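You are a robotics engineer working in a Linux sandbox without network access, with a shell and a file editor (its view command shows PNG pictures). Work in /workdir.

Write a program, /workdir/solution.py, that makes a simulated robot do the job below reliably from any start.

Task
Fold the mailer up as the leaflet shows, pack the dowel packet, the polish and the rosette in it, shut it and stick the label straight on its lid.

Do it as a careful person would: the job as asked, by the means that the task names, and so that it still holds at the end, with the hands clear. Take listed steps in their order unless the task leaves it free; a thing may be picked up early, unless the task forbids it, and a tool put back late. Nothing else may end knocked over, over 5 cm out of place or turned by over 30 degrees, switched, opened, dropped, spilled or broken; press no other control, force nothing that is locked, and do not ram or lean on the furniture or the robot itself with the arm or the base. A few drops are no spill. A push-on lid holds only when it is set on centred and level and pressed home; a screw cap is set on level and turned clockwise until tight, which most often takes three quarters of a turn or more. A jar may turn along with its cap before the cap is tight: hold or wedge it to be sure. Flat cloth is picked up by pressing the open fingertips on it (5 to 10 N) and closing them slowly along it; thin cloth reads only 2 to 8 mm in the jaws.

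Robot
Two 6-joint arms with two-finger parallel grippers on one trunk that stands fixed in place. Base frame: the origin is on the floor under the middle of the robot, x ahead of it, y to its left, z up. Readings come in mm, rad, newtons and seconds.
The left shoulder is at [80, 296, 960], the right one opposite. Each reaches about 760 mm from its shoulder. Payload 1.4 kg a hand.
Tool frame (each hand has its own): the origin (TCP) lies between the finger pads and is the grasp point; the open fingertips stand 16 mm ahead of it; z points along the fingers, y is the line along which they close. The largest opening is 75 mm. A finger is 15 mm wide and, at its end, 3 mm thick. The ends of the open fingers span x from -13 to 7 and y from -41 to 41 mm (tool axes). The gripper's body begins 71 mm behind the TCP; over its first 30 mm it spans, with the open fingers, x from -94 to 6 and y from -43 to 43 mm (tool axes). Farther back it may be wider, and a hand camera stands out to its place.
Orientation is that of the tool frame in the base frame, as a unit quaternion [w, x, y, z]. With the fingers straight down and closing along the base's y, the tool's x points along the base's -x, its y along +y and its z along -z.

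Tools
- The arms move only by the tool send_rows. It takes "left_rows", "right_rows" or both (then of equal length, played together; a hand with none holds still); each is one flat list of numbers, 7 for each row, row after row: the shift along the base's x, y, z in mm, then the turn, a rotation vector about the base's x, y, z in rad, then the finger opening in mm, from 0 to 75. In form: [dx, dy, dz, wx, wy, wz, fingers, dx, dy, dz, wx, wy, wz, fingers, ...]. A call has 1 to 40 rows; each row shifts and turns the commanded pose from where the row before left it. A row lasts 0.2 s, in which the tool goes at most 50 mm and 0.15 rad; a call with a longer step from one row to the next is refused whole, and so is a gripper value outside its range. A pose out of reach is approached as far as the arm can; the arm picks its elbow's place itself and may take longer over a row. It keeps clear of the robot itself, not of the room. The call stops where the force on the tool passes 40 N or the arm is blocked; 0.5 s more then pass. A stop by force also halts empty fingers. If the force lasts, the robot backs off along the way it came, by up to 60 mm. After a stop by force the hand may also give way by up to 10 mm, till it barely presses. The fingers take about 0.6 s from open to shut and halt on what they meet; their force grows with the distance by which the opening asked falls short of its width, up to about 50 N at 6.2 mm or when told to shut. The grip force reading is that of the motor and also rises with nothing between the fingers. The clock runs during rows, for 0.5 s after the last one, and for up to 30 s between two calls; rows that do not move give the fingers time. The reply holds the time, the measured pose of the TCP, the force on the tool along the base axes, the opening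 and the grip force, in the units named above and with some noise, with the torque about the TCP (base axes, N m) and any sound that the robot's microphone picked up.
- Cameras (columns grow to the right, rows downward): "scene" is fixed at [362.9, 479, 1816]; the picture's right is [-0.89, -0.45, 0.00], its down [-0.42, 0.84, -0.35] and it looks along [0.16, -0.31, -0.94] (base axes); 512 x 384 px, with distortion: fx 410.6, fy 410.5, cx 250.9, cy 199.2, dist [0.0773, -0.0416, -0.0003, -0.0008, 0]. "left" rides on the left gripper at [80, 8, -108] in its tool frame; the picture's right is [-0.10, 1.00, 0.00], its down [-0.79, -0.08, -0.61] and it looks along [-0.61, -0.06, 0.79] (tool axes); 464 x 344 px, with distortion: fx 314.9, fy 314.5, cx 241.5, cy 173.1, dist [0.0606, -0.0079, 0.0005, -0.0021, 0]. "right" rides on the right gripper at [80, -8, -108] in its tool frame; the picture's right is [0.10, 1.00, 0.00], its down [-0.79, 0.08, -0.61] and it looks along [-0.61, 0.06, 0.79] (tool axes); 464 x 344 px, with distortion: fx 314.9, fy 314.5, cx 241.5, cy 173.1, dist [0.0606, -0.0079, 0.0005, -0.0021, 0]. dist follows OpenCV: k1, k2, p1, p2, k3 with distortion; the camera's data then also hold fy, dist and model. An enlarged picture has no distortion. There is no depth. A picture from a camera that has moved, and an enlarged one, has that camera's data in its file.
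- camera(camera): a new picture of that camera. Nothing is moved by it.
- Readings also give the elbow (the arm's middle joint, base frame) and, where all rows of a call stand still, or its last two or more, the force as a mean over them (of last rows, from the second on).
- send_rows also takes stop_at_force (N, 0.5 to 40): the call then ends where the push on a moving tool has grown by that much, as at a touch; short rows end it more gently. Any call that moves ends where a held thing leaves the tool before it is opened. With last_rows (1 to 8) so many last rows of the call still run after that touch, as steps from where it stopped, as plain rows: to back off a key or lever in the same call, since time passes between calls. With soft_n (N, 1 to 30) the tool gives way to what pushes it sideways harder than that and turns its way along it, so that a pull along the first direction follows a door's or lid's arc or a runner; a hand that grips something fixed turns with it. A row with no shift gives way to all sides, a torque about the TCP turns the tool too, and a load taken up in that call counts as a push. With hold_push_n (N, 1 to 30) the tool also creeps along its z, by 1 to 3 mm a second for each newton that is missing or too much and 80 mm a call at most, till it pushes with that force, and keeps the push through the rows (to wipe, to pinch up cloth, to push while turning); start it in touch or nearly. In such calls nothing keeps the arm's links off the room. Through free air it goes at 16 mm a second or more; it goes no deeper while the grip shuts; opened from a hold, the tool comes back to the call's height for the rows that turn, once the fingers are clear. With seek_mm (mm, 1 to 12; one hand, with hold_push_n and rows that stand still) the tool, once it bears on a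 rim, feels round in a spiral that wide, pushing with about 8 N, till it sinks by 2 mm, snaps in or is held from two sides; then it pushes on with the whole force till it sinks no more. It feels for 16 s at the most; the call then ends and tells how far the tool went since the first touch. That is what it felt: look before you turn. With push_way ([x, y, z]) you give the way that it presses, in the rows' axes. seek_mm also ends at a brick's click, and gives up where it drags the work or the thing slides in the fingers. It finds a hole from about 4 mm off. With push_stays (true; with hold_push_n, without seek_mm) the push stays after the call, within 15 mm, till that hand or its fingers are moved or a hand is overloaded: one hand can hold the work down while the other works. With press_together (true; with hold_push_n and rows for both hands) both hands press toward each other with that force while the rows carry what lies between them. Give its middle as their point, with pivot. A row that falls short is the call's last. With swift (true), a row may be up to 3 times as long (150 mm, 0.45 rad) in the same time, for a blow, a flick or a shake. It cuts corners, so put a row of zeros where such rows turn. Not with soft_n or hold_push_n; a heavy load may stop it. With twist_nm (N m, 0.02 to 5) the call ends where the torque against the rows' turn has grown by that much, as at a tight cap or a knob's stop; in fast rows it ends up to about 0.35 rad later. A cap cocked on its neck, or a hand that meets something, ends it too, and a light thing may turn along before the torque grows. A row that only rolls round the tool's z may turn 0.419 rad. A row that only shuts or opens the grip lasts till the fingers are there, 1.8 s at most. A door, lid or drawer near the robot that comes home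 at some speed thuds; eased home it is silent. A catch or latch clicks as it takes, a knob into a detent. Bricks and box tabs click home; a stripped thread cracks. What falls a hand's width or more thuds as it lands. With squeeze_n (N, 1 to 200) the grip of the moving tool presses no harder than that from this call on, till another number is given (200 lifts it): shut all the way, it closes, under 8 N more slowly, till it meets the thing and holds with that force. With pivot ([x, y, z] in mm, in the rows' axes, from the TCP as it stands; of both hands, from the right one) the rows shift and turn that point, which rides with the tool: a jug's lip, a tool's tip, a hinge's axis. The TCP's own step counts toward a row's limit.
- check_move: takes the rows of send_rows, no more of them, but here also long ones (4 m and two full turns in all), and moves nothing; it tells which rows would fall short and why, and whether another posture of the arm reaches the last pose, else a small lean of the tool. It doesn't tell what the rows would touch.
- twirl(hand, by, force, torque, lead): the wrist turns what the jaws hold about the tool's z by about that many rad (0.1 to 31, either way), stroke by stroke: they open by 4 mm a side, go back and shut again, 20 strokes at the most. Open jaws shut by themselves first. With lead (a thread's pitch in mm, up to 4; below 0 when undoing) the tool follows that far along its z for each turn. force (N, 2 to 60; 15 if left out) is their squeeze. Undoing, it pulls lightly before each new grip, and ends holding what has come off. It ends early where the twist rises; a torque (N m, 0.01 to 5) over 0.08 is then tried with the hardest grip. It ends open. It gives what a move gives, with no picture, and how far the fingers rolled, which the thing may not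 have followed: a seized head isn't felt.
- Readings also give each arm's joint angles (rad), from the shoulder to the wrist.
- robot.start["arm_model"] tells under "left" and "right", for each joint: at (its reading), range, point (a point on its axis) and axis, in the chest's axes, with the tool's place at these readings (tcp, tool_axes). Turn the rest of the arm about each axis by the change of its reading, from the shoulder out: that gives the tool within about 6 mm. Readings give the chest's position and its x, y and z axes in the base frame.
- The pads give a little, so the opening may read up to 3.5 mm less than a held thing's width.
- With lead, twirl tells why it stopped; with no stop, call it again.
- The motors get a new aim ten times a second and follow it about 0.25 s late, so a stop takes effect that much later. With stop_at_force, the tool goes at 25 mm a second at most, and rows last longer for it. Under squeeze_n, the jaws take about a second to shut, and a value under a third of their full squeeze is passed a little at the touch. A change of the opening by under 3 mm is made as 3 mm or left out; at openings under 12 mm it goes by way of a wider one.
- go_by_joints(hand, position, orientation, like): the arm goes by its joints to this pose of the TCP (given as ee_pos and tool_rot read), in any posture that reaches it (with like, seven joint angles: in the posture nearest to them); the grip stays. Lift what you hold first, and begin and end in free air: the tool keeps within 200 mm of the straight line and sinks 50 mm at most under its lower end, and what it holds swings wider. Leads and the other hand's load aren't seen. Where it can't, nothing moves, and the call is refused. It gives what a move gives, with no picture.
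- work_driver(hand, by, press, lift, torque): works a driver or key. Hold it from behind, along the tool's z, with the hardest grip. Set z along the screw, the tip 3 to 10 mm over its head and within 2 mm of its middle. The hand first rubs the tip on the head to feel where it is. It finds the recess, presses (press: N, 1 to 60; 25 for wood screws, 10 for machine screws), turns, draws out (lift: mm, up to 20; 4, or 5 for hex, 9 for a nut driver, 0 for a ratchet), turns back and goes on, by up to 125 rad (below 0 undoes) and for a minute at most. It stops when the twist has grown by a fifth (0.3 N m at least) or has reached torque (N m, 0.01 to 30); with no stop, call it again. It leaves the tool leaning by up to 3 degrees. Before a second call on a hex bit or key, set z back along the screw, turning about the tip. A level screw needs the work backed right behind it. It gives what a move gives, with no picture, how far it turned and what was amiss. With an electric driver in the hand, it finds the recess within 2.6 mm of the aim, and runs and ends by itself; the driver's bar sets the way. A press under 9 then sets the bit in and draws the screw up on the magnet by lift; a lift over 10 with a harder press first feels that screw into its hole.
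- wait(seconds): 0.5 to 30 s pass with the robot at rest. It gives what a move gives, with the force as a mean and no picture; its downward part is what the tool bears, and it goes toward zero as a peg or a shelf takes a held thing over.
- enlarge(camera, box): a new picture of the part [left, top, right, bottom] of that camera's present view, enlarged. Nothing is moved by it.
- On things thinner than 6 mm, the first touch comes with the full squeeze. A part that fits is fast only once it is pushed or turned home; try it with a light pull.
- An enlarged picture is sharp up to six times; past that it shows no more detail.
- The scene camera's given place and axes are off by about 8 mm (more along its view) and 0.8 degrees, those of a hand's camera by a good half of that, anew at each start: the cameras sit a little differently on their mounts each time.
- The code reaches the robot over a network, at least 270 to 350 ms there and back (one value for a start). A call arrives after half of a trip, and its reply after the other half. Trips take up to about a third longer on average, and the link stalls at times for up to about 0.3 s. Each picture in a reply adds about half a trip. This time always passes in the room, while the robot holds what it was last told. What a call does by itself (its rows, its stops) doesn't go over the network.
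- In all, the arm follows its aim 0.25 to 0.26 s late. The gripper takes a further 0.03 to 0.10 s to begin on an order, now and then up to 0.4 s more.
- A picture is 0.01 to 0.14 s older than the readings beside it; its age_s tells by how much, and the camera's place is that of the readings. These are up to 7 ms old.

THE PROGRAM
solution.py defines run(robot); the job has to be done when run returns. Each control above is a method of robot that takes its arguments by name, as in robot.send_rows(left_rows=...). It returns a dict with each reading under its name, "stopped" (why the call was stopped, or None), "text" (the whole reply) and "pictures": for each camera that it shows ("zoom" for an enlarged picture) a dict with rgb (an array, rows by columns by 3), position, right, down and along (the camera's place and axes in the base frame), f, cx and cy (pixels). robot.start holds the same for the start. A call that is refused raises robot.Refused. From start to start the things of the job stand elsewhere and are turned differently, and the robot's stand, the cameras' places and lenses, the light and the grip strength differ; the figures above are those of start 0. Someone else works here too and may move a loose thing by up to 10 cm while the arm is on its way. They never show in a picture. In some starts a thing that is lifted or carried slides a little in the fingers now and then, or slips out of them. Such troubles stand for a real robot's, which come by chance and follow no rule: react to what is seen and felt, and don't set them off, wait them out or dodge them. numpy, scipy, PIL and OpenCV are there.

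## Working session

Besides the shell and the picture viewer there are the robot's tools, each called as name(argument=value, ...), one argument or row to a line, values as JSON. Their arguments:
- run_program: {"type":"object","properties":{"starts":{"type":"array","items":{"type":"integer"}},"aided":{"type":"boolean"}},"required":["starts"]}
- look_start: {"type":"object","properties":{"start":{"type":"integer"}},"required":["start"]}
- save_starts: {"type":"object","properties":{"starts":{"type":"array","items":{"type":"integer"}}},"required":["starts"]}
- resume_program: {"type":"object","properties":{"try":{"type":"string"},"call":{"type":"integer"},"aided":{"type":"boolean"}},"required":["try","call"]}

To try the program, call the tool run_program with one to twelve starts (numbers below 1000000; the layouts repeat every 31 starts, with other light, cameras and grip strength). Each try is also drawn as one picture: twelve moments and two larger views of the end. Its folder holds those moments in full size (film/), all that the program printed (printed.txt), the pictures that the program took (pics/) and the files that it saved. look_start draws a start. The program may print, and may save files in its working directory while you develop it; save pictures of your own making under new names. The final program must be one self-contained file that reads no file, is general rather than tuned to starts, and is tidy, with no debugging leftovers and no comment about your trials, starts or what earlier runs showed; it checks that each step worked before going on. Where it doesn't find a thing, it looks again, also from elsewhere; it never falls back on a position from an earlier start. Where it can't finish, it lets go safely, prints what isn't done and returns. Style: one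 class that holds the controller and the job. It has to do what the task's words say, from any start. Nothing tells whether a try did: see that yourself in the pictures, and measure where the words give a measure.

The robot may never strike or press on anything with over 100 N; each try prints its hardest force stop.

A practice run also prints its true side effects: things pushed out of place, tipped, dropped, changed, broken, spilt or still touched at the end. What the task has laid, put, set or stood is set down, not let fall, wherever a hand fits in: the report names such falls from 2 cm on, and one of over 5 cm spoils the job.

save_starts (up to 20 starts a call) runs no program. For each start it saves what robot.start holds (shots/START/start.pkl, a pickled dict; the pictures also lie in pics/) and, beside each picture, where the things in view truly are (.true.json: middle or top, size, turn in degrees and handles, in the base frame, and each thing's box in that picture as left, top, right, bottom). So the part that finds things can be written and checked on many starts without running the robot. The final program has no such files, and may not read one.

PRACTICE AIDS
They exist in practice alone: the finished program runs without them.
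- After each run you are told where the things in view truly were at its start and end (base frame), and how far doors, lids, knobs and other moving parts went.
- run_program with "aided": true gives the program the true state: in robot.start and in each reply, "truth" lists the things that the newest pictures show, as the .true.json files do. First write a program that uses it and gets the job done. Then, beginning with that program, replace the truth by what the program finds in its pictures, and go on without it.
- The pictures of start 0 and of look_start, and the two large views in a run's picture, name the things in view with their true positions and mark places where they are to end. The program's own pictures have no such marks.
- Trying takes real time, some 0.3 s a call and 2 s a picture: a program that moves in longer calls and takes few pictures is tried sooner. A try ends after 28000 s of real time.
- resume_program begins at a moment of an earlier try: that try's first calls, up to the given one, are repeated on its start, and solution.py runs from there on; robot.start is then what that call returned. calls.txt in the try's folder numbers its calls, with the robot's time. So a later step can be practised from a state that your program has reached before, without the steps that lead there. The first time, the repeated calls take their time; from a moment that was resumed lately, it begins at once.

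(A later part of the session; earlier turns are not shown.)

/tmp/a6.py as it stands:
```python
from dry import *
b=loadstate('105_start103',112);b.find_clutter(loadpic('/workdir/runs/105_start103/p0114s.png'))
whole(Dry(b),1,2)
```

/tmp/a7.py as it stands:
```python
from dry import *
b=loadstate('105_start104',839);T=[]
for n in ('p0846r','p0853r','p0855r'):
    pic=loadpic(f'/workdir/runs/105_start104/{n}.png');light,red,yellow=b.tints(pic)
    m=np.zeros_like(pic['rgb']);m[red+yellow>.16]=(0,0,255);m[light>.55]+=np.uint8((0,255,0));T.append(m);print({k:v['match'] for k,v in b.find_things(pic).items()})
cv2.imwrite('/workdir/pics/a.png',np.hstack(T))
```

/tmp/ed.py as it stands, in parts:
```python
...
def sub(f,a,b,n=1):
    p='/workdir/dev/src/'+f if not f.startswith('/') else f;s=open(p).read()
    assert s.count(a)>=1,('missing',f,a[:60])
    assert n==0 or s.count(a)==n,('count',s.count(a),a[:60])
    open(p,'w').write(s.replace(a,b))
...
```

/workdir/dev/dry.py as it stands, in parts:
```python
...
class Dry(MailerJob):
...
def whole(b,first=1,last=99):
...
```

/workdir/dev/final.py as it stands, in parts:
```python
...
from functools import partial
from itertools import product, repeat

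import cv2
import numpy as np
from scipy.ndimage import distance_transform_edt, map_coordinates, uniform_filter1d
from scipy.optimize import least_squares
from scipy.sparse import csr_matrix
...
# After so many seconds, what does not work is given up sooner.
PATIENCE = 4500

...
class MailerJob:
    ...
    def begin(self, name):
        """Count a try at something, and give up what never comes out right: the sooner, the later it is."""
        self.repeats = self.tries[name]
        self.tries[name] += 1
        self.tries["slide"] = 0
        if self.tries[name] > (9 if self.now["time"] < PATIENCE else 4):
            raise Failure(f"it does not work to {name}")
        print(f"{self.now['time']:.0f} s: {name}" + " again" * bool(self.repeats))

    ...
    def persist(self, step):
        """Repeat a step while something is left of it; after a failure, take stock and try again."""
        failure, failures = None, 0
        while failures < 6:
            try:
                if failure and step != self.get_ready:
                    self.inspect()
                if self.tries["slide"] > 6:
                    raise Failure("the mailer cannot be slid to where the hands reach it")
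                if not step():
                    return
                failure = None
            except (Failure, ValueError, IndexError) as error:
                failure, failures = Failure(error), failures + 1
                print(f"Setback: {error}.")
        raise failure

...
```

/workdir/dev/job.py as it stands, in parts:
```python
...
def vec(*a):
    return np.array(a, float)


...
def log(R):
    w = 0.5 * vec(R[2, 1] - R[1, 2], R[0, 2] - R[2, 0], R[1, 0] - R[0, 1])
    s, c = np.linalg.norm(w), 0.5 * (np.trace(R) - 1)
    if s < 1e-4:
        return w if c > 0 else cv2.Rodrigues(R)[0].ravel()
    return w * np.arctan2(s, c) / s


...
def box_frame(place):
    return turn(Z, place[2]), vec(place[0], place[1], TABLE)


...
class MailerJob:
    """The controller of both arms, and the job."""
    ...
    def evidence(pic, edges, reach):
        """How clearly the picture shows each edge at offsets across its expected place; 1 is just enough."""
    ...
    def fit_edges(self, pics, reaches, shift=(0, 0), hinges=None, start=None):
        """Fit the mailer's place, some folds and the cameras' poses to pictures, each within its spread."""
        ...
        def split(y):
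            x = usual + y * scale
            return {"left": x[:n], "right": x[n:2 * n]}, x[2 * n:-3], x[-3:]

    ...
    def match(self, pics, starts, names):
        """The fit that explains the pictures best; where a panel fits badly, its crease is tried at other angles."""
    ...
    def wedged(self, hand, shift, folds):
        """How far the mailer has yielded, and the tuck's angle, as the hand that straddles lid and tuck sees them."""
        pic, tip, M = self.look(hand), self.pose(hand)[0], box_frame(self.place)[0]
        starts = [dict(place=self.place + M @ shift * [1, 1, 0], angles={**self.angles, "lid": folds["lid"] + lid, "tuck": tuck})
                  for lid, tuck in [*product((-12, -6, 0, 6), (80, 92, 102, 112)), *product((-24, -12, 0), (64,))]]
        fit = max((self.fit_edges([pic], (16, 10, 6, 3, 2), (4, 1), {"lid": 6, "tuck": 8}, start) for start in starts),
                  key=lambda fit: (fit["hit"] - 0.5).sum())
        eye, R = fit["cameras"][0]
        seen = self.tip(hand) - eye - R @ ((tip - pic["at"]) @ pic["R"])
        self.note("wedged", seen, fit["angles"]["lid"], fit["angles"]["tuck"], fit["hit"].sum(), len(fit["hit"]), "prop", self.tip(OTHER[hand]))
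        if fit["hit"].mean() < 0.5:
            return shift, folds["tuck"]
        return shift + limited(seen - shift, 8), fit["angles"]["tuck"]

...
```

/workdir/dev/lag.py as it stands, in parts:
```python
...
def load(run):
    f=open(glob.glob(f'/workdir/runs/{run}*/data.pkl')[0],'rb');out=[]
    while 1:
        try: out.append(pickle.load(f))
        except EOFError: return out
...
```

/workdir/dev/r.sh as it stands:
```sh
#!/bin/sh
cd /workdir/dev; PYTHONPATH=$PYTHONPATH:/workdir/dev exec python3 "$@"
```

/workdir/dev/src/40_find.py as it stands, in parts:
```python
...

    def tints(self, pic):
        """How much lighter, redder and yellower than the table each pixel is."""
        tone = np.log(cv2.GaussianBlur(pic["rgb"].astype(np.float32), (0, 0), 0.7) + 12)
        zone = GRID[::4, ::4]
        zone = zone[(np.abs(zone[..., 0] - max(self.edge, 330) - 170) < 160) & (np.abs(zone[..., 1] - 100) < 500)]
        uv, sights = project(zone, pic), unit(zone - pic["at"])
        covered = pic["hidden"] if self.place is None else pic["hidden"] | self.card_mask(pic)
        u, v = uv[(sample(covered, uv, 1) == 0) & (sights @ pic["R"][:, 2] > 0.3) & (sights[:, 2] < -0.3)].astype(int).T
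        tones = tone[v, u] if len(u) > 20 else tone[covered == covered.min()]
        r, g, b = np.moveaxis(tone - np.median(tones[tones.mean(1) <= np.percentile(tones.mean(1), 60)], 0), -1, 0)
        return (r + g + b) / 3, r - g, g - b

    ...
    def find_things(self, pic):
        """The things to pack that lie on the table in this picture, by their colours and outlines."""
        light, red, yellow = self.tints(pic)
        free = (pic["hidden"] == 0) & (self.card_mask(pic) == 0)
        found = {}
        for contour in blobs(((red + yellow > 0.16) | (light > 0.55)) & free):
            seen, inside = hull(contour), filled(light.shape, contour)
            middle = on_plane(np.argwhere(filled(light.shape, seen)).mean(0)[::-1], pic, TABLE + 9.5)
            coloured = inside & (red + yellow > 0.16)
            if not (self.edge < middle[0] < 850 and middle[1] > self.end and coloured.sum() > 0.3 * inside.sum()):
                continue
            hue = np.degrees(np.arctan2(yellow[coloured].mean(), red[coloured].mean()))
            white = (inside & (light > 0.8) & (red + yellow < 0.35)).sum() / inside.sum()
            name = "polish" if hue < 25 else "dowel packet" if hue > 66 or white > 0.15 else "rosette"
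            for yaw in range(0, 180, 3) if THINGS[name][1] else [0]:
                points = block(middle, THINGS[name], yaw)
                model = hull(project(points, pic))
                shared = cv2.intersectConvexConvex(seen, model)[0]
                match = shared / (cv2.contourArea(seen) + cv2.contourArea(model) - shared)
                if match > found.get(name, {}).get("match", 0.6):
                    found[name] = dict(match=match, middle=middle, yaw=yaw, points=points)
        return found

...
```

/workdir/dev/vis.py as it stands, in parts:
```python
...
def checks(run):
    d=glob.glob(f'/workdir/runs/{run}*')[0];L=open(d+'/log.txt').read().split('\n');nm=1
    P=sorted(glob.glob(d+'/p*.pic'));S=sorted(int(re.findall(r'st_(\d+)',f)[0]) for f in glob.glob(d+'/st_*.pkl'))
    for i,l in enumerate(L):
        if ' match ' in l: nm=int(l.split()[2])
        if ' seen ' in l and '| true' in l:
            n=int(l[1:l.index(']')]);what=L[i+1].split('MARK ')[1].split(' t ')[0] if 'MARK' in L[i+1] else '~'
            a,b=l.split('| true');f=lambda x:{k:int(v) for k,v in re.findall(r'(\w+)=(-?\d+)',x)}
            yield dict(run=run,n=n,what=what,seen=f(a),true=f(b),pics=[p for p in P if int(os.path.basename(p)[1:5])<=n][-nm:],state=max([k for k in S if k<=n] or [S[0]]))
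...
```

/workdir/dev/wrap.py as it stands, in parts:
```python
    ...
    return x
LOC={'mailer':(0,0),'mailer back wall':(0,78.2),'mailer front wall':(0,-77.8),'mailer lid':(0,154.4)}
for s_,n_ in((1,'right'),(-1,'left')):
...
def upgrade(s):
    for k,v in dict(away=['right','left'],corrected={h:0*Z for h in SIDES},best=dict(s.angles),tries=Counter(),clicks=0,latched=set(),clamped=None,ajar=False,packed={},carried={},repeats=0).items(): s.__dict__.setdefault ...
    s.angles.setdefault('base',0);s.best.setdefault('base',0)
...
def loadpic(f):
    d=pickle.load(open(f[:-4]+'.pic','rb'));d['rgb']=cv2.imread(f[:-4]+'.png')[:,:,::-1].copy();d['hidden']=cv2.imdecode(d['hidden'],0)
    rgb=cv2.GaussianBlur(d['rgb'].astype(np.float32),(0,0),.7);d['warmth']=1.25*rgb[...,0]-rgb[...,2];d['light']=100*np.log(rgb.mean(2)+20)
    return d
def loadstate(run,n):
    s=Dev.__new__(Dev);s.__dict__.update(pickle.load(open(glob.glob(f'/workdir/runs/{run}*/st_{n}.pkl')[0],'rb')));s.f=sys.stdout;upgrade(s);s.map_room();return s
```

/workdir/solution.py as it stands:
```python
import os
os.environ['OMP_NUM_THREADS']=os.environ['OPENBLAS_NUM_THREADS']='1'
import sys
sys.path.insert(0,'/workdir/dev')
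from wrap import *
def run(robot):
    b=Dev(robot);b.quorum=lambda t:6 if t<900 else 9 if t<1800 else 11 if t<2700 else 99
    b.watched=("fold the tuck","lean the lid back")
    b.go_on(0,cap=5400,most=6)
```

View /workdir/pics/b.png

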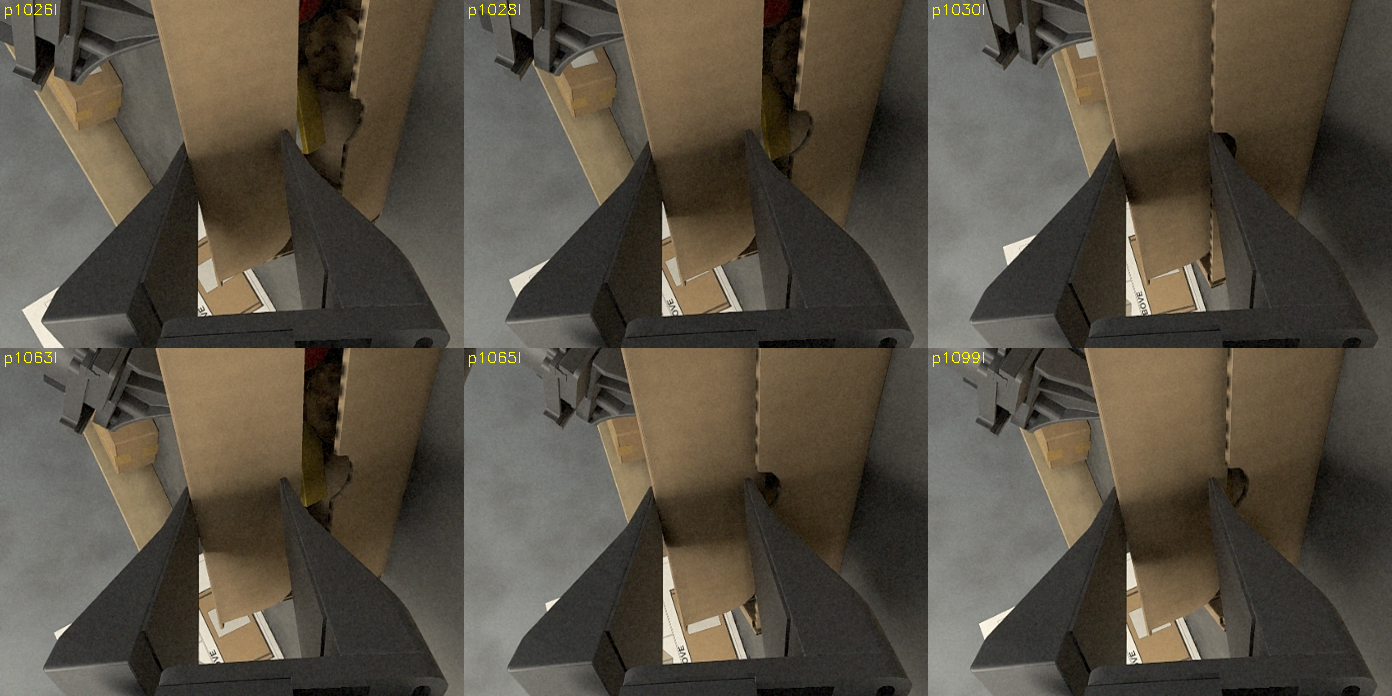

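View /workdir/pics/a.png

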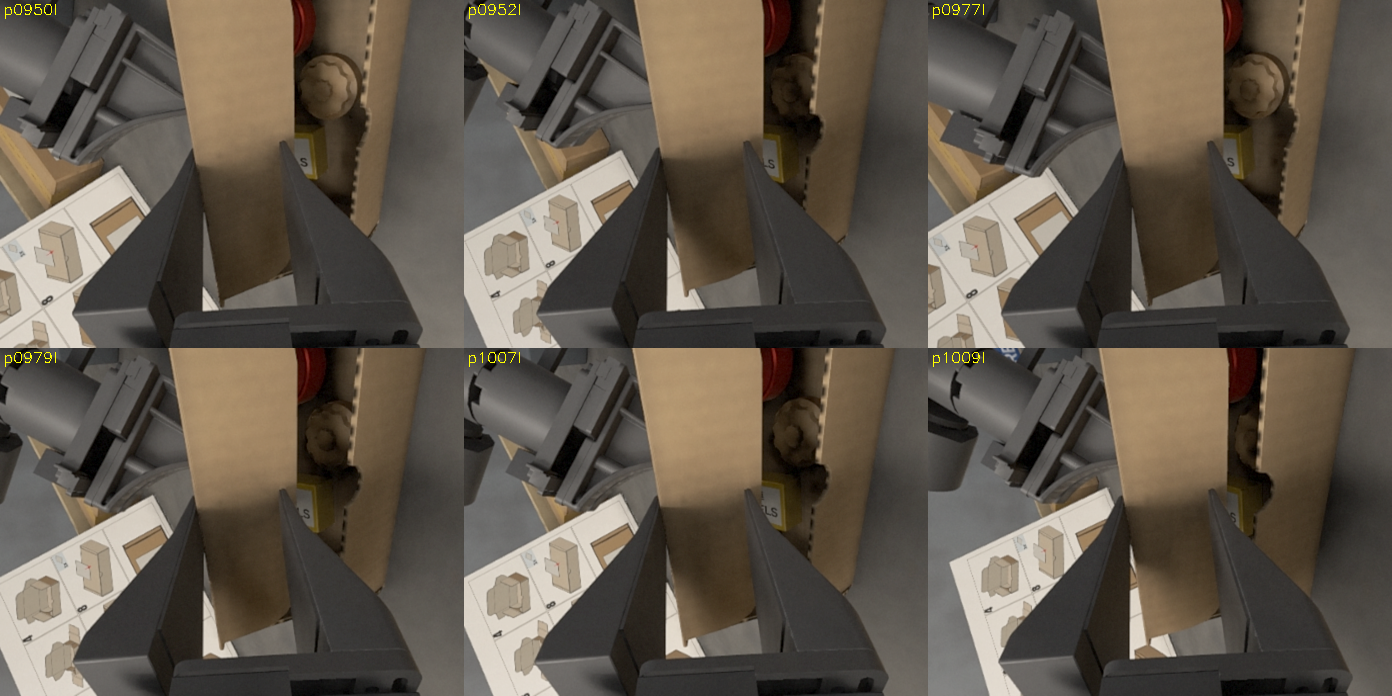

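```bash
cd /workdir/dev; cat > /tmp/a8.py <<'EOF'
from dry import *
import re
for run in sorted(glob.glob('/workdir/runs/10[2345]_start*'))[int(sys.argv[1])::2]:
    L=open(run+'/log.txt').read().split('\n');prev=0*Z
    for l in L:
        if 'fold put the tuck' in l: prev=0*Z;n0=int(l[1:l.index(']')])
        m=re.match(r'\[(\d+)\] wedged (\[.*?\]) ([-\d.]+) ([-\d.]+)',l)
        if not m: continue
        n=int(m[1]);seen=np.array(eval(m[2]));lid,tuck=float(m[3]),float(m[4])
        fs=glob.glob(f'{run}/p{n:04d}[lr].png')
        if not fs: continue
        pic=loadpic(fs[0]);tr=pic['truth'].get('mailer tuck flap',{}).get('now');tl=pic['truth'].get('mailer lid',{}).get('now')
        if tuck<78 or (tr is not None and tr<78):
            st=max(k for k in (int(f.split('_')[-1][:-4]) for f in glob.glob(run+'/st_*.pkl')) if k<=n)
            s=Dev.__new__(Dev);s.__dict__.update(pickle.load(open(f'{run}/st_{st}.pkl','rb')));s.f=sys.stdout;upgrade(s);M=box_frame(pic['place'])[0]
            base=(tl or lid)+5
            fits=[s.fit_edges([pic],(16,10,6,3,2),(4,1),{'lid':6,'tuck':8},dict(place=pic['place']+M@prev*[1,1,0],angles={**pic['angles'],'lid':base+a,'tuck':t})) for a,t in [*product((-12,-6,0,6),(80,92,102,112)),*product((-24,-12,0),(64,))]]
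            sc=lambda f:(f['hit']-.5).sum()
            lo=max((f for f in fits if f['angles']['tuck']<=75),key=sc,default=None);hi=max((f for f in fits if f['angles']['tuck']>75),key=sc,default=None)
            D=lambda f:f and f"{sc(f):5.1f} l{f['angles']['lid']:.0f} t{f['angles']['tuck']:.0f}"
            print(run[-12:],n,'logged',lid,tuck,'true',tl,tr,'| lo',D(lo),'| hi',D(hi),flush=True)
        prev=seen
EOF
./r.sh /tmp/a8.py 0 > /tmp/o0 2>&1 & ./r.sh /tmp/a8.py 1 > /tmp/o1 2>&1; wait; cat /tmp/o0 /tmp/o1; cat /tmp/a6.out | cut -c1-200
```

```text
Traceback (most recent call last):
  File "/tmp/a8.py", line 14, in <module>
    st=max(k for k in (int(f.split('_')[-1][:-4]) for f in glob.glob(run+'/st_*.pkl')) if k<=n)
ValueError: max() iterable argument is empty
/102_start69 961 logged 30.1 113.3 true 9.3 26.2 | lo -18.5 l3 t65 | hi -16.4 l24 t111
/102_start69 964 logged 45.8 64.0 true 9.7 27.0 | lo -18.8 l4 t65 | hi -15.4 l13 t82
/102_start69 1007 logged 30.8 92.3 true 64.1 26.4 | lo  32.5 l65 t61 | hi -11.8 l65 t79
/102_start69 1010 logged 35.4 80.2 true 65.2 26.4 | lo  30.3 l66 t62 | hi   3.4 l74 t76
/102_start69 1013 logged 26.5 63.8 true 72.8 26.4 | lo  28.4 l75 t63 | hi   7.7 l75 t102
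/102_start69 1015 logged 65.5 92.0 true 79.1 26.4 | lo  29.4 l81 t71 | hi  11.5 l81 t92
/102_start69 1018 logged 71.1 91.8 true 87.0 25.4 | lo  30.0 l87 t63 | hi  21.3 l96 t92
/102_start69 1021 logged 71.6 92.0 true 86.8 24.9 | lo  17.2 l87 t66 | hi  19.4 l96 t92
/102_start69 1024 logged 71.2 92.0 true 86.8 24.7 | lo  16.6 l96 t58 | hi -11.2 l98 t102
/102_start69 1028 logged 65.0 64.0 true 86.9 22.3 | lo -23.0 l68 t64 | hi -14.9 l98 t112
/102_start69 1059 logged 58.5 79.9 true 77.0 24.2 | lo  30.8 l78 t56 | hi -17.0 l78 t92
/102_start69 1061 logged 61.9 80.0 true 77.0 24.2 | lo  29.7 l78 t64 | hi  10.9 l78 t92
/102_start69 1063 logged 61.7 79.9 true 80.0 24.2 | lo  30.7 l81 t61 | hi  11.1 l80 t92
/102_start69 1066 logged 43.2 67.6 true 88.4 21.3 | lo  35.4 l87 t59 | hi  -6.6 l99 t92
/102_start69 1091 logged 53.9 64.0 true 75.0 23.6 | lo  32.4 l75 t57 | hi -31.1 l75 t102
/102_start69 1094 logged 42.2 92.0 true 75.0 23.6 | lo  31.6 l76 t58 | hi -19.4 l72 t102
/102_start69 1096 logged 49.4 80.0 true 77.6 23.6 | lo  34.2 l79 t53 | hi -15.0 l79 t92
/102_start69 1098 logged 62.6 80.0 true 79.0 23.6 | lo  -0.8 l87 t61 | hi -15.1 l81 t92
/102_start69 1100 logged 65.3 92.0 true 81.6 23.6 | lo  25.4 l88 t60 | hi -13.5 l83 t92
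/102_start69 1103 logged 74.5 92.1 true 87.1 23.1 | lo  24.1 l89 t65 | hi  24.4 l93 t78
/102_start69 1106 logged 75.9 92.0 true 87.1 21.5 | lo   4.1 l87 t64 | hi  21.5 l98 t112
/102_start69 1109 logged 58.2 58.9 true 87.1 21.3 | lo   5.0 l87 t64 | hi  21.5 l97 t92
/102_start69 1132 logged 52.9 63.9 true 79.6 23.6 | lo  32.8 l78 t56 | hi -39.8 l75 t102
/102_start69 1134 logged 60.3 79.9 true 80.3 23.6 | lo  32.1 l80 t63 | hi   7.9 l80 t102
/102_start69 1137 logged 64.1 91.9 true 80.4 23.6 | lo  29.5 l81 t68 | hi   7.9 l82 t92
/102_start69 1139 logged 63.3 91.9 true 82.0 23.6 | lo   8.8 l95 t70 | hi -21.4 l82 t102
/102_start69 1142 logged 75.6 102.5 true 87.1 22.1 | lo  13.2 l89 t74 | hi  24.1 l94 t102
/102_start69 1145 logged 75.9 92.0 true 87.7 21.1 | lo   5.4 l87 t65 | hi  25.5 l92 t79
/102_start69 1148 logged 75.4 92.1 true 87.7 21.1 | lo  11.3 l87 t63 | hi  34.1 l94 t81
/102_start69 1151 logged 75.8 92.1 true 87.7 21.1 | lo  16.2 l89 t73 | hi  35.4 l92 t79
/102_start69 1154 logged 74.5 91.9 true 87.8 21.0 | lo  18.6 l89 t66 | hi  25.5 l93 t92
/102_start69 1157 logged 74.9 92.1 true 87.6 21.0 | lo  25.7 l89 t74 | hi  27.7 l93 t92
379 s: tip up the blank
  tutb:l 8379 s: pull up the back wall
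  putbw:l 2 @1[446, 324, 40]379 s: raise the back wall
  rtbw:l 9
```

```bash
cd /workdir/dev; sed -i 's/10\[2345\]_start/10[345]_start/' /tmp/a8.py; ./r.sh /tmp/a8.py 0 > /tmp/o0 2>&1 & ./r.sh /tmp/a8.py 1 > /tmp/o1 2>&1; wait; cat /tmp/o0 /tmp/o1 | cut -c1-130; cat /workdir/runs/10[345]_start*/log.txt | grep -c wedged
```

```text
/103_start63 1057 logged 53.0 62.0 true 45.4 124.9 | lo  -5.0 l53 t64 | hi -10.8 l52 t109
105_start110 1109 logged 47.1 69.2 true 42.5 123.5 | lo  27.1 l47 t59 | hi  20.8 l47 t80
/105_start67 952 logged 50.3 64.8 true 45.4 109.9 | lo  22.6 l50 t65 | hi  21.2 l58 t80
/105_start67 979 logged 49.9 63.0 true 45.4 114.3 | lo  20.8 l50 t62 | hi  19.7 l49 t111
/105_start91 1030 logged 61.8 58.3 true 67.2 111.5 | lo   6.8 l62 t65 | hi  10.8 l61 t79
/105_start91 1065 logged 60.4 61.4 true 66.0 109.9 | lo  10.7 l60 t61 | hi   6.0 l68 t107
/105_start91 1099 logged 50.9 55.2 true 64.5 109.5 | lo  -3.9 l58 t64 | hi   3.5 l66 t107
/105_start91 1141 logged 73.4 77.3 true 73.2 101.8 | lo -10.8 l70 t65 | hi -12.7 l73 t78
170
```

```bash
cd /workdir/dev; cp job.py job_old.py; cat > /tmp/p1.py <<'EOF'
import sys; sys.path.insert(0,'/workdir/dev')
from ed import *
sub('45_inspect.py','''product((-12, -6, 0, 6), (80, 92, 102, 112)), *product((-24, -12, 0), (64,))]]
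        fit = max((self.fit_edges([pic], (16, 10, 6, 3, 2), (4, 1), {"lid": 6, "tuck": 8}, start) for start in starts),
                  key=lambda fit: (fit["hit"] - 0.5).sum())
''','''product((-12, -6, 0, 6), (80, 92, 102, 112, 122)), *product((-24, -12, 0), (64,))]]
        # From here a tuck that has slipped out looks much like one that is squeezed in, so that takes clear evidence.
        fit = max((self.fit_edges([pic], (16, 10, 6, 3, 2), (4, 1), {"lid": 6, "tuck": 8}, start) for start in starts),
                  key=lambda fit: (fit["hit"] - 0.5).sum() - 0.4 * max(folds["tuck"] - 15 - fit["angles"]["tuck"], 0))
''',1)
sub('40_find.py','''    def tints(self, pic):
        """How much lighter, redder and yellower than the table each pixel is."""''','''    def tints(self, pic, bare=False):
        """How much lighter, redder and yellower each pixel is than the table's middle, or than all of it that is bare."""''',1)
sub('40_find.py','''        zone = zone[(np.abs(zone[..., 0] - max(self.edge, 330) - 170) < 160) & (np.abs(zone[..., 1] - 100) < 500)]
''','''        near = self.edge if bare else max(self.edge, 330)
        zone = zone[(zone[..., 0] > near + 10) & (zone[..., 0] < max(near, 330) + 330) & (np.abs(zone[..., 1] - 100) < 500)]
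        if bare and len(self.feeder):
            zone = zone[(zone[:, 1] > self.end + 10) & (cKDTree(self.feeder).query(zone)[0] > 45)]
''',1)
sub('40_find.py','''by their colours and outlines."""
        light, red, yellow = self.tints(pic)''','''by their colours and outlines."""
        light, red, yellow = self.tints(pic, True)''',1)
EOF
python3 /tmp/p1.py; sh build.sh; cat > /tmp/a9.py <<'EOF'
from dry import *
import job_old,re
tot=Counter()
for run in sorted(glob.glob('/workdir/runs/10[345]_start*'))[int(sys.argv[1])::2]:
    sts=[int(f.split('_')[-1][:-4]) for f in glob.glob(run+'/st_*.pkl')]
    for l in open(run+'/log.txt'):
        m=re.match(r'\[(\d+)\] (from above|from near|before) (dowel packet|polish|rosette)',l)
        if not m: continue
        n=int(m[1]);fs=glob.glob(f'{run}/p{n:04d}[lrs].png')
        if not fs: continue
        pic=loadpic(fs[0]);s=Dev.__new__(Dev);s.__dict__.update(pickle.load(open(f'{run}/st_{max(k for k in sts if k<=n)}.pkl','rb')));upgrade(s);s.place=pic['place'];s.angles=pic['angles']
        o=job_old.MailerJob.__new__(job_old.MailerJob);o.__dict__.update(s.__dict__)
        a,b=o.find_things(pic).get(m[3]),s.find_things(pic).get(m[3]);tot[m[2],bool(a),bool(b)]+=1
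        if bool(a)!=bool(b) or a and (np.linalg.norm(a['middle']-b['middle'])>1.5 or abs(a['match']-b['match'])>.05):
            t=pic['truth'].get(m[3],{}).get('centre');D=lambda f:f and (f['middle'][:2].round(1).tolist(),round(f['match'],2))
            print(run[-12:],n,m[2],m[3],t,D(a),D(b))
print(tot)
EOF
./r.sh /tmp/a9.py 0 > /tmp/o0 2>&1 & ./r.sh /tmp/a9.py 1 > /tmp/o1 2>&1; wait; cat /tmp/o0 /tmp/o1 | cut -c1-250; ./r.sh /tmp/a7.py;  cat /tmp/a6.out | cut -c1-200 | tail -22
```

```text
/104_start78 878 before dowel packet [304.0, -257.0, 750.0] None ([305.4, -269.6], 0.77)
/104_start78 889 before dowel packet [304.0, -257.0, 750.0] None ([305.6, -270.1], 0.76)
/104_start78 934 before rosette [253.0, -99.0, 749.0] None ([256.1, -107.9], 0.97)
/104_start78 946 before rosette [253.0, -99.0, 749.0] None ([256.2, -107.7], 0.98)
105_start104 846 before polish [267.0, -242.0, 749.0] None ([262.6, -247.6], 0.86)
105_start104 876 before polish [267.0, -242.0, 749.0] None ([262.6, -248.2], 0.86)
/105_start67 781 before rosette [472.0, -220.0, 749.0] None ([454.9, -229.8], 0.78)
/105_start67 790 before rosette [472.0, -220.0, 749.0] None ([455.9, -230.7], 0.78)
/105_start91 825 before polish [383.0, -37.0, 749.0] None ([382.0, -30.0], 0.84)
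/105_start91 834 before polish [383.0, -37.0, 749.0] None ([382.5, -29.6], 0.84)
Counter({('from above', True, True): 58, ('from near', True, True): 57, ('before', True, True): 36, ('before', False, True): 10, ('before', False, False): 2, ('from near', False, False): 1})
105_start124 933 from above rosette [433.0, -177.0, 749.0] ([428.0, -177.2], 0.81) ([427.9, -177.7], 0.86)
Counter({('from near', True, True): 44, ('from above', True, True): 43, ('before', True, True): 38, ('from above', False, False): 1, ('before', False, False): 1})
{'polish': 0.8564613979201637}
{'rosette': 0.8487164643720675, 'polish': 0.9340616736422127}
{'polish': 0.9254816889677813}
379 s: tip up the blank
  tutb:l 8379 s: pull up the back wall
  putbw:l 2 @1[446, 324, 40]379 s: raise the back wall
  rtbw:l 9 @1[521, 234, -43]379 s: raise the front wall
  rtfw:r -4
```

```bash
cd /workdir/dev; ./k.sh 105_start82 85 104 200; ./k.sh 105_start124 100 125 200; sed -n "/def take_hold(/,/^    def /p" src/70_do.py; ./k.sh 105_start91 960 985 200
```

```text
[94] seen [478.0,62.4,-6.1]  | true  (([479.0,71.0,743.0],-6.0),([479.0,67.0,742.0],-6.0)) 0.6
[94] MARK relocated t 316.9 cpu 106 13:04
[94] fold lift the lid 14.2
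[99] STOPPED stopped in row 4 (right hand): the force on the tool passed its limit at 40 N (the readings are from after the stop); the commanded pose is now the measured one
[111] STOPPED stopped in row 4 (right hand): the force on the tool passed its limit at 40 N (the readings are from after the stop); the commanded pose is now the measured one
[119] seen [392.1,303.4,-169.1] fw=4 l=9 rbe=-8 | true row=0 bw=5 l=4 t=0 (([397.0,304.0,745.0],-169.0),([397.0,308.0,744.0],-169.0)) 3.3
[119] MARK tip up the blank t 423.4 cpu 96 13:06
[119] fold tip up the blank 10.6
    def take_hold(self, hand, hold, force):
        """Press the mailer down with a force or, with none, clamp it or prop it."""
        tip = hold["tip"]
        if force:
            for most in (force, 0.75 * force, 0.6 * force):
                self.move(hand, self.at(tip + 5 * Z), step=12, exact=2.5)
                if self.move(hand, *(self.at(tip, force=-share * most * Z) for share in (0, 0.3, 0.6, 1)), step=6):
                    return
            raise Failure(f"the {hand} hand cannot hold the mailer down")
        if hold["opening"] == CLAMP:
            if self.move(hand, self.at(tip), step=12, exact=1.5):
                self.move(hand, (None, None, 0), rest=2)
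            if not 0.8 < self.width(hand) < 15:
                raise Failure(f"the {hand} hand missed its hold")
            self.clamped = hand, self.pose(hand), self.place
        else:
            self.move(hand, self.at(tip + 10 * Y), step=12, exact=1.5)
            self.move(hand, self.at(tip), step=3, rest=2)

    def keep_up(self):
[965] seen [399.9,254.4,-480.1] bw=90 t=72 lw=88 | true bw=89 lw=88 l=0 t=69 (([402.0,245.0,743.0],-120.0),([399.0,247.0,741.0],-120.0)) 3.3
[965] MARK fold the left wing t 3350.4 cpu 549 14:11
[965] fold fold the right wing 11.7
[971] FAILURE the left hand missed its hold ['shut_once','fold_once','carry_out','take_hold']
[973] seen [417.4,246.7,-489.0] bw=90 t=73 lw=89 | true  (([419.0,237.0,743.0],-129.0),([416.0,239.0,741.0],-129.0)) 1.7
[973] fold fold the right wing 13.8
```

```bash
cd /workdir/dev; grep -n "setNumThreads\|environ" src/*.py; cat > /tmp/p1.py <<'EOF'
import sys; sys.path.insert(0,'/workdir/dev')
from ed import *
sub('10_head.py','PATIENCE = 4500','PATIENCE = 4800',1)
sub('80_job.py','< PATIENCE else 4)','< PATIENCE else 5)',1)
sub('80_job.py','while failures < 6:','while failures < 9:',1)
sub('10_head.py','''import re
from collections''','''import os
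import re
from collections''',1)
sub('10_head.py','''from itertools import product, repeat

import cv2''','''from itertools import product, repeat

# The matrices are small, and processor time passes in the room, so one thread is best.
os.environ.update(OMP_NUM_THREADS="1", OPENBLAS_NUM_THREADS="1")

import cv2''',1)
EOF
python3 /tmp/p1.py; sh build.sh; python3 clean.py; grep -n "#" final.py | cut -c1-170; grep -n "print(" final.py; grep -n "truth\|open(\|pickle\|imwrite" final.py; sleep 100; cat /tmp/a6.out | cut -c1-200 | tail -22
```

```text
never called __init__
unused in next_flaps {'best'}
unused globals []
undefined attrs set() never read set()
keys never read ['squeeze_n']
2886 lines; longest 140 []
12:# The matrices are small, and processor time passes in the room, so one thread is best.
29:# After so many seconds, what does not work is given up sooner.
32:# How far ahead the robot's stand reaches: for its hands, for raised card, and for flat card, which fits under its plate.
34:# Balls that cover that plate, as the cameras see it.
42:# Spread of the commanded pose (shift, turn) and of the joints' friction: at first, and what each move adds.
48:# An arm counts as blocked if its command lies much farther off than this.
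50:# Spread of an arm's errors: joint zeros, foot shift and tilt, camera shift and turn, sag, link lengths.
55:# Balls that cover a hand, from the fingertips back: x, y, z from the tips, the finger they ride on, radius.
63:# Points along the four edges of a finger, from the tip of its pad.
66:# Balls along the links: link, part of its length, offset toward the wrist's motor, radius.
71:# How much nearer each ball may come to the card and the table while the fingers work on them.
74:# The blank's right half: parent, a point on the hinge, the way out from the hinge, outline.
95:# For some panels: the last one in their row, the row's length, and how far out it is pushed before and once it is upright.
100:# A crease gives way at this moment for each mm of its length, and keeps a share of the angle beyond its give.
105:# The things to pack: length, width (0 if round), height.
107:# Where the corners of the things nearest to these points go in the tray, clear of the tuck and the wings.
111:# Where the label's middle goes, and how far it stands out from the fingertips that hold it.
115:# How an edge shows: against what is not card, against other card, or by the dashes of its cut flutes.
319:# All points along the panels' rims: their panels, their ways out, and which lie on a cut, not on a crease.
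323:# The panel of each of the card's points.
325:# For each crease, the panels that it carries.
517:    # ---------------------------------------------------------------- kinematics
627:    # ---------------------------------------------------------------- motion
650:                # A stop makes both arms slack, so one that was pressing has to press again.
878:    # ---------------------------------------------------------------- pictures
1023:    # ---------------------------------------------------------------- calibration
1131:    # ---------------------------------------------------------------- finding things
1300:    # ---------------------------------------------------------------- inspecting the folds
1359:            # From some sides a flat flap looks just like one that is slightly raised.
1411:        # The lid's weight may rock the blank on a back wall that is only slightly creased.
1472:        # From here a tuck that has slipped out looks much like one that is squeezed in, so that takes clear evidence.
1481:    # ---------------------------------------------------------------- planning
1609:                    # The robot keeps the arms clear of itself as they are commanded, not as they stand.
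1692:                    # What is only pushed goes nearly straight ahead, and turns in a wide curve.
1765:    # ---------------------------------------------------------------- the ways of the fingers
1807:        # The three creases' angles, the fingertips' distance from the last one, and their push.
2006:        # The two upper creases' angles, the pad's distance from the last one, the hand's least tilt, the push.
2053:        # The lid's and the tuck's angles, the front pad's distance from their crease, the tilt, the jaws' slack, the push.
2204:    # ---------------------------------------------------------------- working on the card
2440:            # It has come down on what is packed already.
2543:                # A finger has play in a slot, so it turns ahead of the blank.
2553:    # ---------------------------------------------------------------- the job
2720:        print(f"{self.now['time']:.0f} s: {name}" + " again" * bool(self.repeats))
2841:            print(f"Not done: the label sits {abs(skew):.0f} degrees askew.")
2858:                print(f"Setback: {error}.")
2874:            print(f"Not done: {', '.join(steps)}, because {failure}.")
2876:            print("Not done: the lid does not go all the way home.")
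2881:                print(f"Not done: clear the {hand} hand away, because {failure}.")
379 s: tip up the blank
  tutb:l 8379 s: pull up the back wall
  putbw:l 2 @1[446, 324, 40]379 s: raise the back wall
  rtbw:l 9 @1[521, 234, -43]379 s: raise the front wall
  rtfw:r -4 @1[326, 294, 85]379 s: turn in the left back ear
  titlbe:r -2379 s: turn in the left front ear
  titlfe:r 4379 s: turn in the right back ear
  titrbe:l 11379 s: turn in the right front ear
  titrfe:l 11379 s: set the back wall upright
  stbwu:l 9 @1[356, 234, 242]379 s: set the front wall upright
  stfwu:l 7379 s: lift the left outer wall
  ltlow:l -1379 s: crease the left outer wall
  ctlow:l 0379 s: lift the right outer wall
  ltrow:r 5
```

```bash
cd /workdir/dev; python3 - <<'EOF'
import ast,builtins,symtable
src=open('final.py').read();t=symtable.symtable(src,'f','exec');G={s.get_name() for s in t.get_symbols() if s.is_assigned() or s.is_imported() or s.is_namespace()}|set(dir(builtins))
def walk(t):
    for s in t.get_symbols():
        if s.is_global() and s.is_referenced() and s.get_name() not in G: print('undefined',s.get_name(),t.get_name())
    for c in t.get_children(): walk(c)
walk(t);print('checked')
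EOF
mkdir -p /tmp/fin; cp final.py /tmp/fin/job.py; cp wrap.py off.py dry.py /tmp/fin/; cat > /tmp/fin/t.py <<'EOF'
import sys;sys.path.insert(0,'/tmp/fin')
import job;print(job.__file__)
from dry import *
Dry.inspect=Dry.check
b=Dry(loadstate('105_start104',839));whole(b,3)
b=loadstate('105_start91',1006);pic=loadpic('/workdir/runs/105_start91/p1030l.png');b.look=lambda h:pic;b.tip=lambda h:0*Z;print(b.wedged('left',vec(.5,2,2.6),dict(lid=71,tuck=108))[1])
EOF
cd /tmp/fin; OMP_NUM_THREADS=1 timeout 300 python3 t.py 2>&1 | tail -20 | cut -c1-200
```

```text
checked
/tmp/fin/job.py
2873 s: pack the polish
 <ptp>2873 s: pack the rosette
 <ptr>2873 s: fold the tuck
  :l 72873 s: fold the left wing
  :l 102873 s: fold the right wing
  :r 122873 s: put the tuck in
  :l 12873 s: press the lid home
  :l 15 <stm>2873 s: take the label
 <ttl> <liotl>  :l 15 <pio>  | 585s cpu 53
110.34891612163717
```

```bash
cd /workdir/dev; pkill -f /tmp/a6.py; cp /workdir/solution.py dev_solution.py; rm -rf src_106; cp -r src src_106; cp final.py final_106.py; cp final.py /workdir/solution.py; cd /workdir; python3 -c "import solution; print(solution.run, len(open('solution.py').readlines()))"; grep -c "workdir" solution.py
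```

```text
<function run at 0x7f9257abe700> 2885
0
```

run_program(
  starts=[125,126,127,128,129,130,131,132,133,134,135,136],
  aided=false,
)

```text
start 125: the program ran to its end; ended at 3473 s after 1032 calls; force stops 0; side effects: none; picture: runs/106_start125/film.png
truly, at the start (base frame, mm): mailer middle [379.0, 299.0, 741.0], turned -122.0 degrees; dowel packet middle [489.0, -181.0, 750.0], turned 116.0 degrees; mailer inside top [382.0, 297.0, 743.0], turned -122.0 degrees; polish middle [289.0, 29.0, 749.0], turned 120.0 degrees; rosette middle [411.0, 48.0, 749.0], turned 44.0 degrees; label middle [530.0, -8.0, 815.0], turned -70.0 degrees; mailer right front ear middle [255.0, 244.0, 741.0], turned to -0.0 degrees (shut 90.0, open 0.0); mailer front wall middle [313.0, 340.0, 741.0], turned to 0.0 degrees (shut 90.0, open 0.0); mailer right outer wall middle [316.0, 197.0, 741.0], turned to -0.0 degrees (shut 90.0, open 0.0); mailer right wall top middle [300.0, 172.0, 741.0], turned to -0.0 degrees (shut 90.0, open 0.0); mailer right inner wall middle [285.0, 147.0, 741.0], turned to 0.0 degrees (shut 90.0, open 0.0); mailer right back ear middle [385.0, 164.0, 741.0], turned to 0.0 degrees (shut 90.0, open 0.0); mailer back wall middle [445.0, 258.0, 741.0], turned to -0.0 degrees (shut 90.0, open 0.0); mailer left front ear middle [373.0, 435.0, 741.0], turned to -0.0 degrees (shut 90.0, open 0.0); mailer left outer wall middle [442.0, 401.0, 741.0], turned to -0.0 degrees (shut 90.0, open 0.0); mailer right lid wing middle [458.0, 132.0, 741.0], turned to 0.0 degrees (shut 90.0, open 0.0)
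truly, at the end (base frame, mm): mailer middle [397.0, 88.0, 741.0], turned -125.0 degrees; mailer inside top [400.0, 86.0, 743.0], turned -125.0 degrees; label middle [379.0, 68.0, 794.0], turned -124.0 degrees; hinge packet middle [455.0, 685.0, 749.0], turned -98.0 degrees; glide packet middle [500.0, 590.0, 750.0], turned -86.0 degrees
truly, parts that move: mailer right front ear turns from 90 (shut) to 0 (open) degrees: -0 at the start, -4.1 to 165.2 on the way, 89.4 at the end; mailer front wall turns from 90 (shut) to 0 (open) degrees: 0 at the start, 0 to 144.3 on the way, 89.3 at the end; mailer right outer wall turns from 90 (shut) to 0 (open) degrees: -0 at the start, -0.1 to 90.5 on the way, 89.5 at the end; mailer right wall top turns from 90 (shut) to 0 (open) degrees: -0 at the start, -0.2 to 132.4 on the way, 86.5 at the end; mailer right inner wall turns from 90 (shut) to 0 (open) degrees: 0 at the start, -0.4 to 110.2 on the way, 92.7 at the end; mailer right back ear turns from 90 (shut) to 0 (open) degrees: 0 at the start, -15.4 to 156.8 on the way, 89.4 at the end; mailer back wall turns from 90 (shut) to 0 (open) degrees: -0 at the start, -0.3 to 143.6 on the way, 91.2 at the end; mailer left front ear turns from 90 (shut) to 0 (open) degrees: -0 at the start, -16.9 to 153.3 on the way, 89.4 at the end
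253 s: lift the lid
359 s: tip up the blank
452 s: pull up the back wall
672 s: raise the back wall
927 s: raise the front wall
998 s: raise the front wall again
1177 s: turn in the left back ear
1247 s: turn in the left front ear
1318 s: turn in the right front ear
1480 s: turn in the right back ear
1549 s: set the back wall upright
1610 s: lift the left outer wall
1736 s: crease the left outer wall
1859 s: lift the right outer wall
2026 s: crease the right outer wall
2124 s: roll the left outer wall
2261 s: lean the lid back
2347 s: roll the right outer wall
2553 s: pack the dowel packet
2629 s: pack the polish
2703 s: pack the rosette
2843 s: fold the tuck
2938 s: fold the left wing
3041 s: fold the right wing
3135 s: put the tuck in
3236 s: press the lid home
3298 s: take the label

start 126: the program ran to its end; ended at 3534 s after 1074 calls; force stops 1, the hardest at 40 N; side effects: none; picture: runs/106_start126/film.png
truly, at the start (base frame, mm): mailer middle [449.0, 173.0, 741.0], turned 31.0 degrees; dowel packet middle [486.0, -127.0, 750.0], turned 36.0 degrees; mailer inside top [447.0, 177.0, 743.0], turned 31.0 degrees; polish middle [577.0, -267.0, 749.0], turned -97.0 degrees; rosette middle [497.0, -211.0, 749.0], turned 157.0 degrees; label middle [596.0, -130.0, 815.0], turned -75.0 degrees; mailer left back ear middle [314.0, 181.0, 741.0], turned to 0.0 degrees (shut 90.0, open 0.0); mailer left wall top middle [321.0, 96.0, 741.0], turned to -0.0 degrees (shut 90.0, open 0.0); mailer left outer wall middle [347.0, 111.0, 741.0], turned to -0.0 degrees (shut 90.0, open 0.0); mailer left inner wall middle [296.0, 81.0, 741.0], turned to -0.0 degrees (shut 90.0, open 0.0); mailer left lid wing middle [282.0, 254.0, 741.0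], turned to 0.0 degrees (shut 90.0, open 0.0); mailer left front ear middle [393.0, 50.0, 741.0], turned to -0.0 degrees (shut 90.0, open 0.0); mailer back wall middle [409.0, 240.0, 741.0], turned to -0.0 degrees (shut 90.0, open 0.0); mailer lid middle [369.0, 305.0, 741.0], turned to -0.0 degrees (shut 90.0, open 0.0); mailer front wall middle [490.0, 107.0, 741.0], turned to 0.0 degrees (shut 90.0, open 0.0); mailer tuck flap middle [331.0, 368.0, 741.0], turned to -0.0 degrees (shut 90.0, open 0.0)
truly, at the end (base frame, mm): mailer middle [403.0, 220.0, 741.0], turned -127.0 degrees; mailer inside top [406.0, 218.0, 743.0], turned -127.0 degrees; label middle [386.0, 195.0, 794.0], turned 54.0 degrees
truly, parts that move: mailer left back ear turns from 90 (shut) to 0 (open) degrees: 0 at the start, -16 to 151.3 on the way, 89.4 at the end; mailer left wall top turns from 90 (shut) to 0 (open) degrees: -0 at the start, -0 to 128.3 on the way, 83.9 at the end; mailer left outer wall turns from 90 (shut) to 0 (open) degrees: -0 at the start, -0.1 to 91 on the way, 89.5 at the end; mailer left inner wall turns from 90 (shut) to 0 (open) degrees: -0 at the start, -0.1 to 110.6 on the way, 95.3 at the end; mailer left lid wing turns from 90 (shut) to 0 (open) degrees: 0 at the start, -1.5 to 165.7 on the way, 88.8 at the end; mailer left front ear turns from 90 (shut) to 0 (open) degrees: -0 at the start, -19.1 to 156.6 on the way, 89.4 at the end; mailer back wall turns from 90 (shut) to 0 (open) degrees: -0 at the start, -0 to 143.7 on the way, 91.2 at the end; mailer lid turns from 90 (shut) to 0 (open) degrees: -0 at the start, -13.4 to 91.5 on the way, 91.5 at the end
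138 s: lift the lid
217 s: lift the lid again
305 s: tip up the blank
387 s: pull up the back wall
479 s: raise the back wall
653 s: raise the front wall
861 s: turn in the left back ear
935 s: turn in the left front ear
1010 s: turn in the right back ear
1103 s: turn in the right back ear again
1194 s: turn in the right back ear again
1279 s: turn in the right back ear again
1360 s: turn in the right front ear
1437 s: set the back wall upright
1506 s: set the front wall upright
1567 s: lift the left outer wall
1646 s: crease the left outer wall
1841 s: lift the right outer wall
1942 s: crease the right outer wall
2057 s: roll the left outer wall
2191 s: lean the lid back
2278 s: roll the right outer wall
2426 s: pack the dowel packet
2501 s: pack the polish
2586 s: pack the rosette
2724 s: fold the tuck
2844 s: fold the tuck again
2947 s: fold the left wing
3054 s: fold the right wing
Setback: the left hand missed its hold.
3085 s: fold the right wing again
3177 s: put the tuck in
3291 s: press the lid home
3359 s: take the label

start 127: the program ran to its end; ended at 3485 s after 1074 calls; force stops 0; side effects: none; picture: runs/106_start127/film.png
truly, at the start (base frame, mm): mailer middle [510.0, 268.0, 741.0], turned -115.0 degrees; dowel packet middle [416.0, -77.0, 750.0], turned 24.0 degrees; mailer inside top [514.0, 266.0, 743.0], turned -115.0 degrees; polish middle [312.0, -64.0, 749.0], turned 60.0 degrees; rosette middle [365.0, -210.0, 749.0], turned 78.0 degrees; label middle [520.0, 20.0, 815.0], turned -115.0 degrees; mailer right front ear middle [393.0, 199.0, 741.0], turned to -0.0 degrees (shut 90.0, open 0.0); mailer right inner wall middle [434.0, 106.0, 741.0], turned to 0.0 degrees (shut 90.0, open 0.0); mailer right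 wall top middle [446.0, 132.0, 741.0], turned to -0.0 degrees (shut 90.0, open 0.0); mailer right outer wall middle [459.0, 159.0, 741.0], turned to -0.0 degrees (shut 90.0, open 0.0); mailer front wall middle [440.0, 301.0, 741.0], turned to 0.0 degrees (shut 90.0, open 0.0); mailer right back ear middle [531.0, 134.0, 741.0], turned to 0.0 degrees (shut 90.0, open 0.0); label feeder middle [559.0, 2.0, 777.0], turned -115.0 degrees; mailer back wall middle [581.0, 235.0, 741.0], turned to -0.0 degrees (shut 90.0, open 0.0); mailer left front ear middle [489.0, 402.0, 741.0], turned to -0.0 degrees (shut 90.0, open 0.0); mailer right lid wing middle [607.0, 110.0, 741.0], turned to 0.0 degrees (shut 90.0, open 0.0)
truly, at the end (base frame, mm): mailer middle [386.0, -8.0, 741.0], turned -66.0 degrees; mailer inside top [390.0, -6.0, 743.0], turned -66.0 degrees; label middle [397.0, -33.0, 794.0], turned -67.0 degrees; hinge packet middle [455.0, 685.0, 749.0], turned -98.0 degrees; glide packet middle [500.0, 590.0, 750.0], turned -86.0 degrees
truly, parts that move: mailer right front ear turns from 90 (shut) to 0 (open) degrees: -0 at the start, -5.1 to 167.6 on the way, 89.4 at the end; mailer right inner wall turns from 90 (shut) to 0 (open) degrees: 0 at the start, -0.2 to 111.1 on the way, 85.8 at the end; mailer right wall top turns from 90 (shut) to 0 (open) degrees: -0 at the start, -0.2 to 133.4 on the way, 93.5 at the end; mailer right outer wall turns from 90 (shut) to 0 (open) degrees: -0 at the start, -0 to 94 on the way, 89.5 at the end; mailer front wall turns from 90 (shut) to 0 (open) degrees: 0 at the start, 0 to 137.6 on the way, 89.2 at the end; mailer right back ear turns from 90 (shut) to 0 (open) degrees: 0 at the start, -13.1 to 161.2 on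 the way, 89.4 at the end; mailer back wall turns from 90 (shut) to 0 (open) degrees: -0 at the start, -0 to 142.6 on the way, 91.2 at the end; mailer left front ear turns from 90 (shut) to 0 (open) degrees: -0 at the start, -1.3 to 154.4 on the way, 89.4 at the end
302 s: lift the lid
514 s: tip up the blank
595 s: pull up the back wall
757 s: raise the back wall
930 s: raise the front wall
1015 s: turn in the right back ear
1182 s: turn in the left back ear
1251 s: turn in the left front ear
1319 s: turn in the right front ear
1404 s: set the back wall upright
1471 s: set the front wall upright
1535 s: lift the left outer wall
1635 s: crease the left outer wall
1737 s: lift the right outer wall
1896 s: crease the right outer wall
1993 s: set the front wall upright again
2065 s: roll the left outer wall
2179 s: roll the right outer wall
2358 s: pack the dowel packet
2440 s: pack the polish
2515 s: pack the rosette
2656 s: fold the tuck
2751 s: fold the left wing
2845 s: fold the right wing
2951 s: fold the left wing again
3041 s: fold the right wing again
3132 s: put the tuck in
3254 s: press the lid home
3326 s: take the label

start 128: the program ran to its end; ended at 3385 s after 1009 calls; force stops 0; side effects: none; picture: runs/106_start128/film.png
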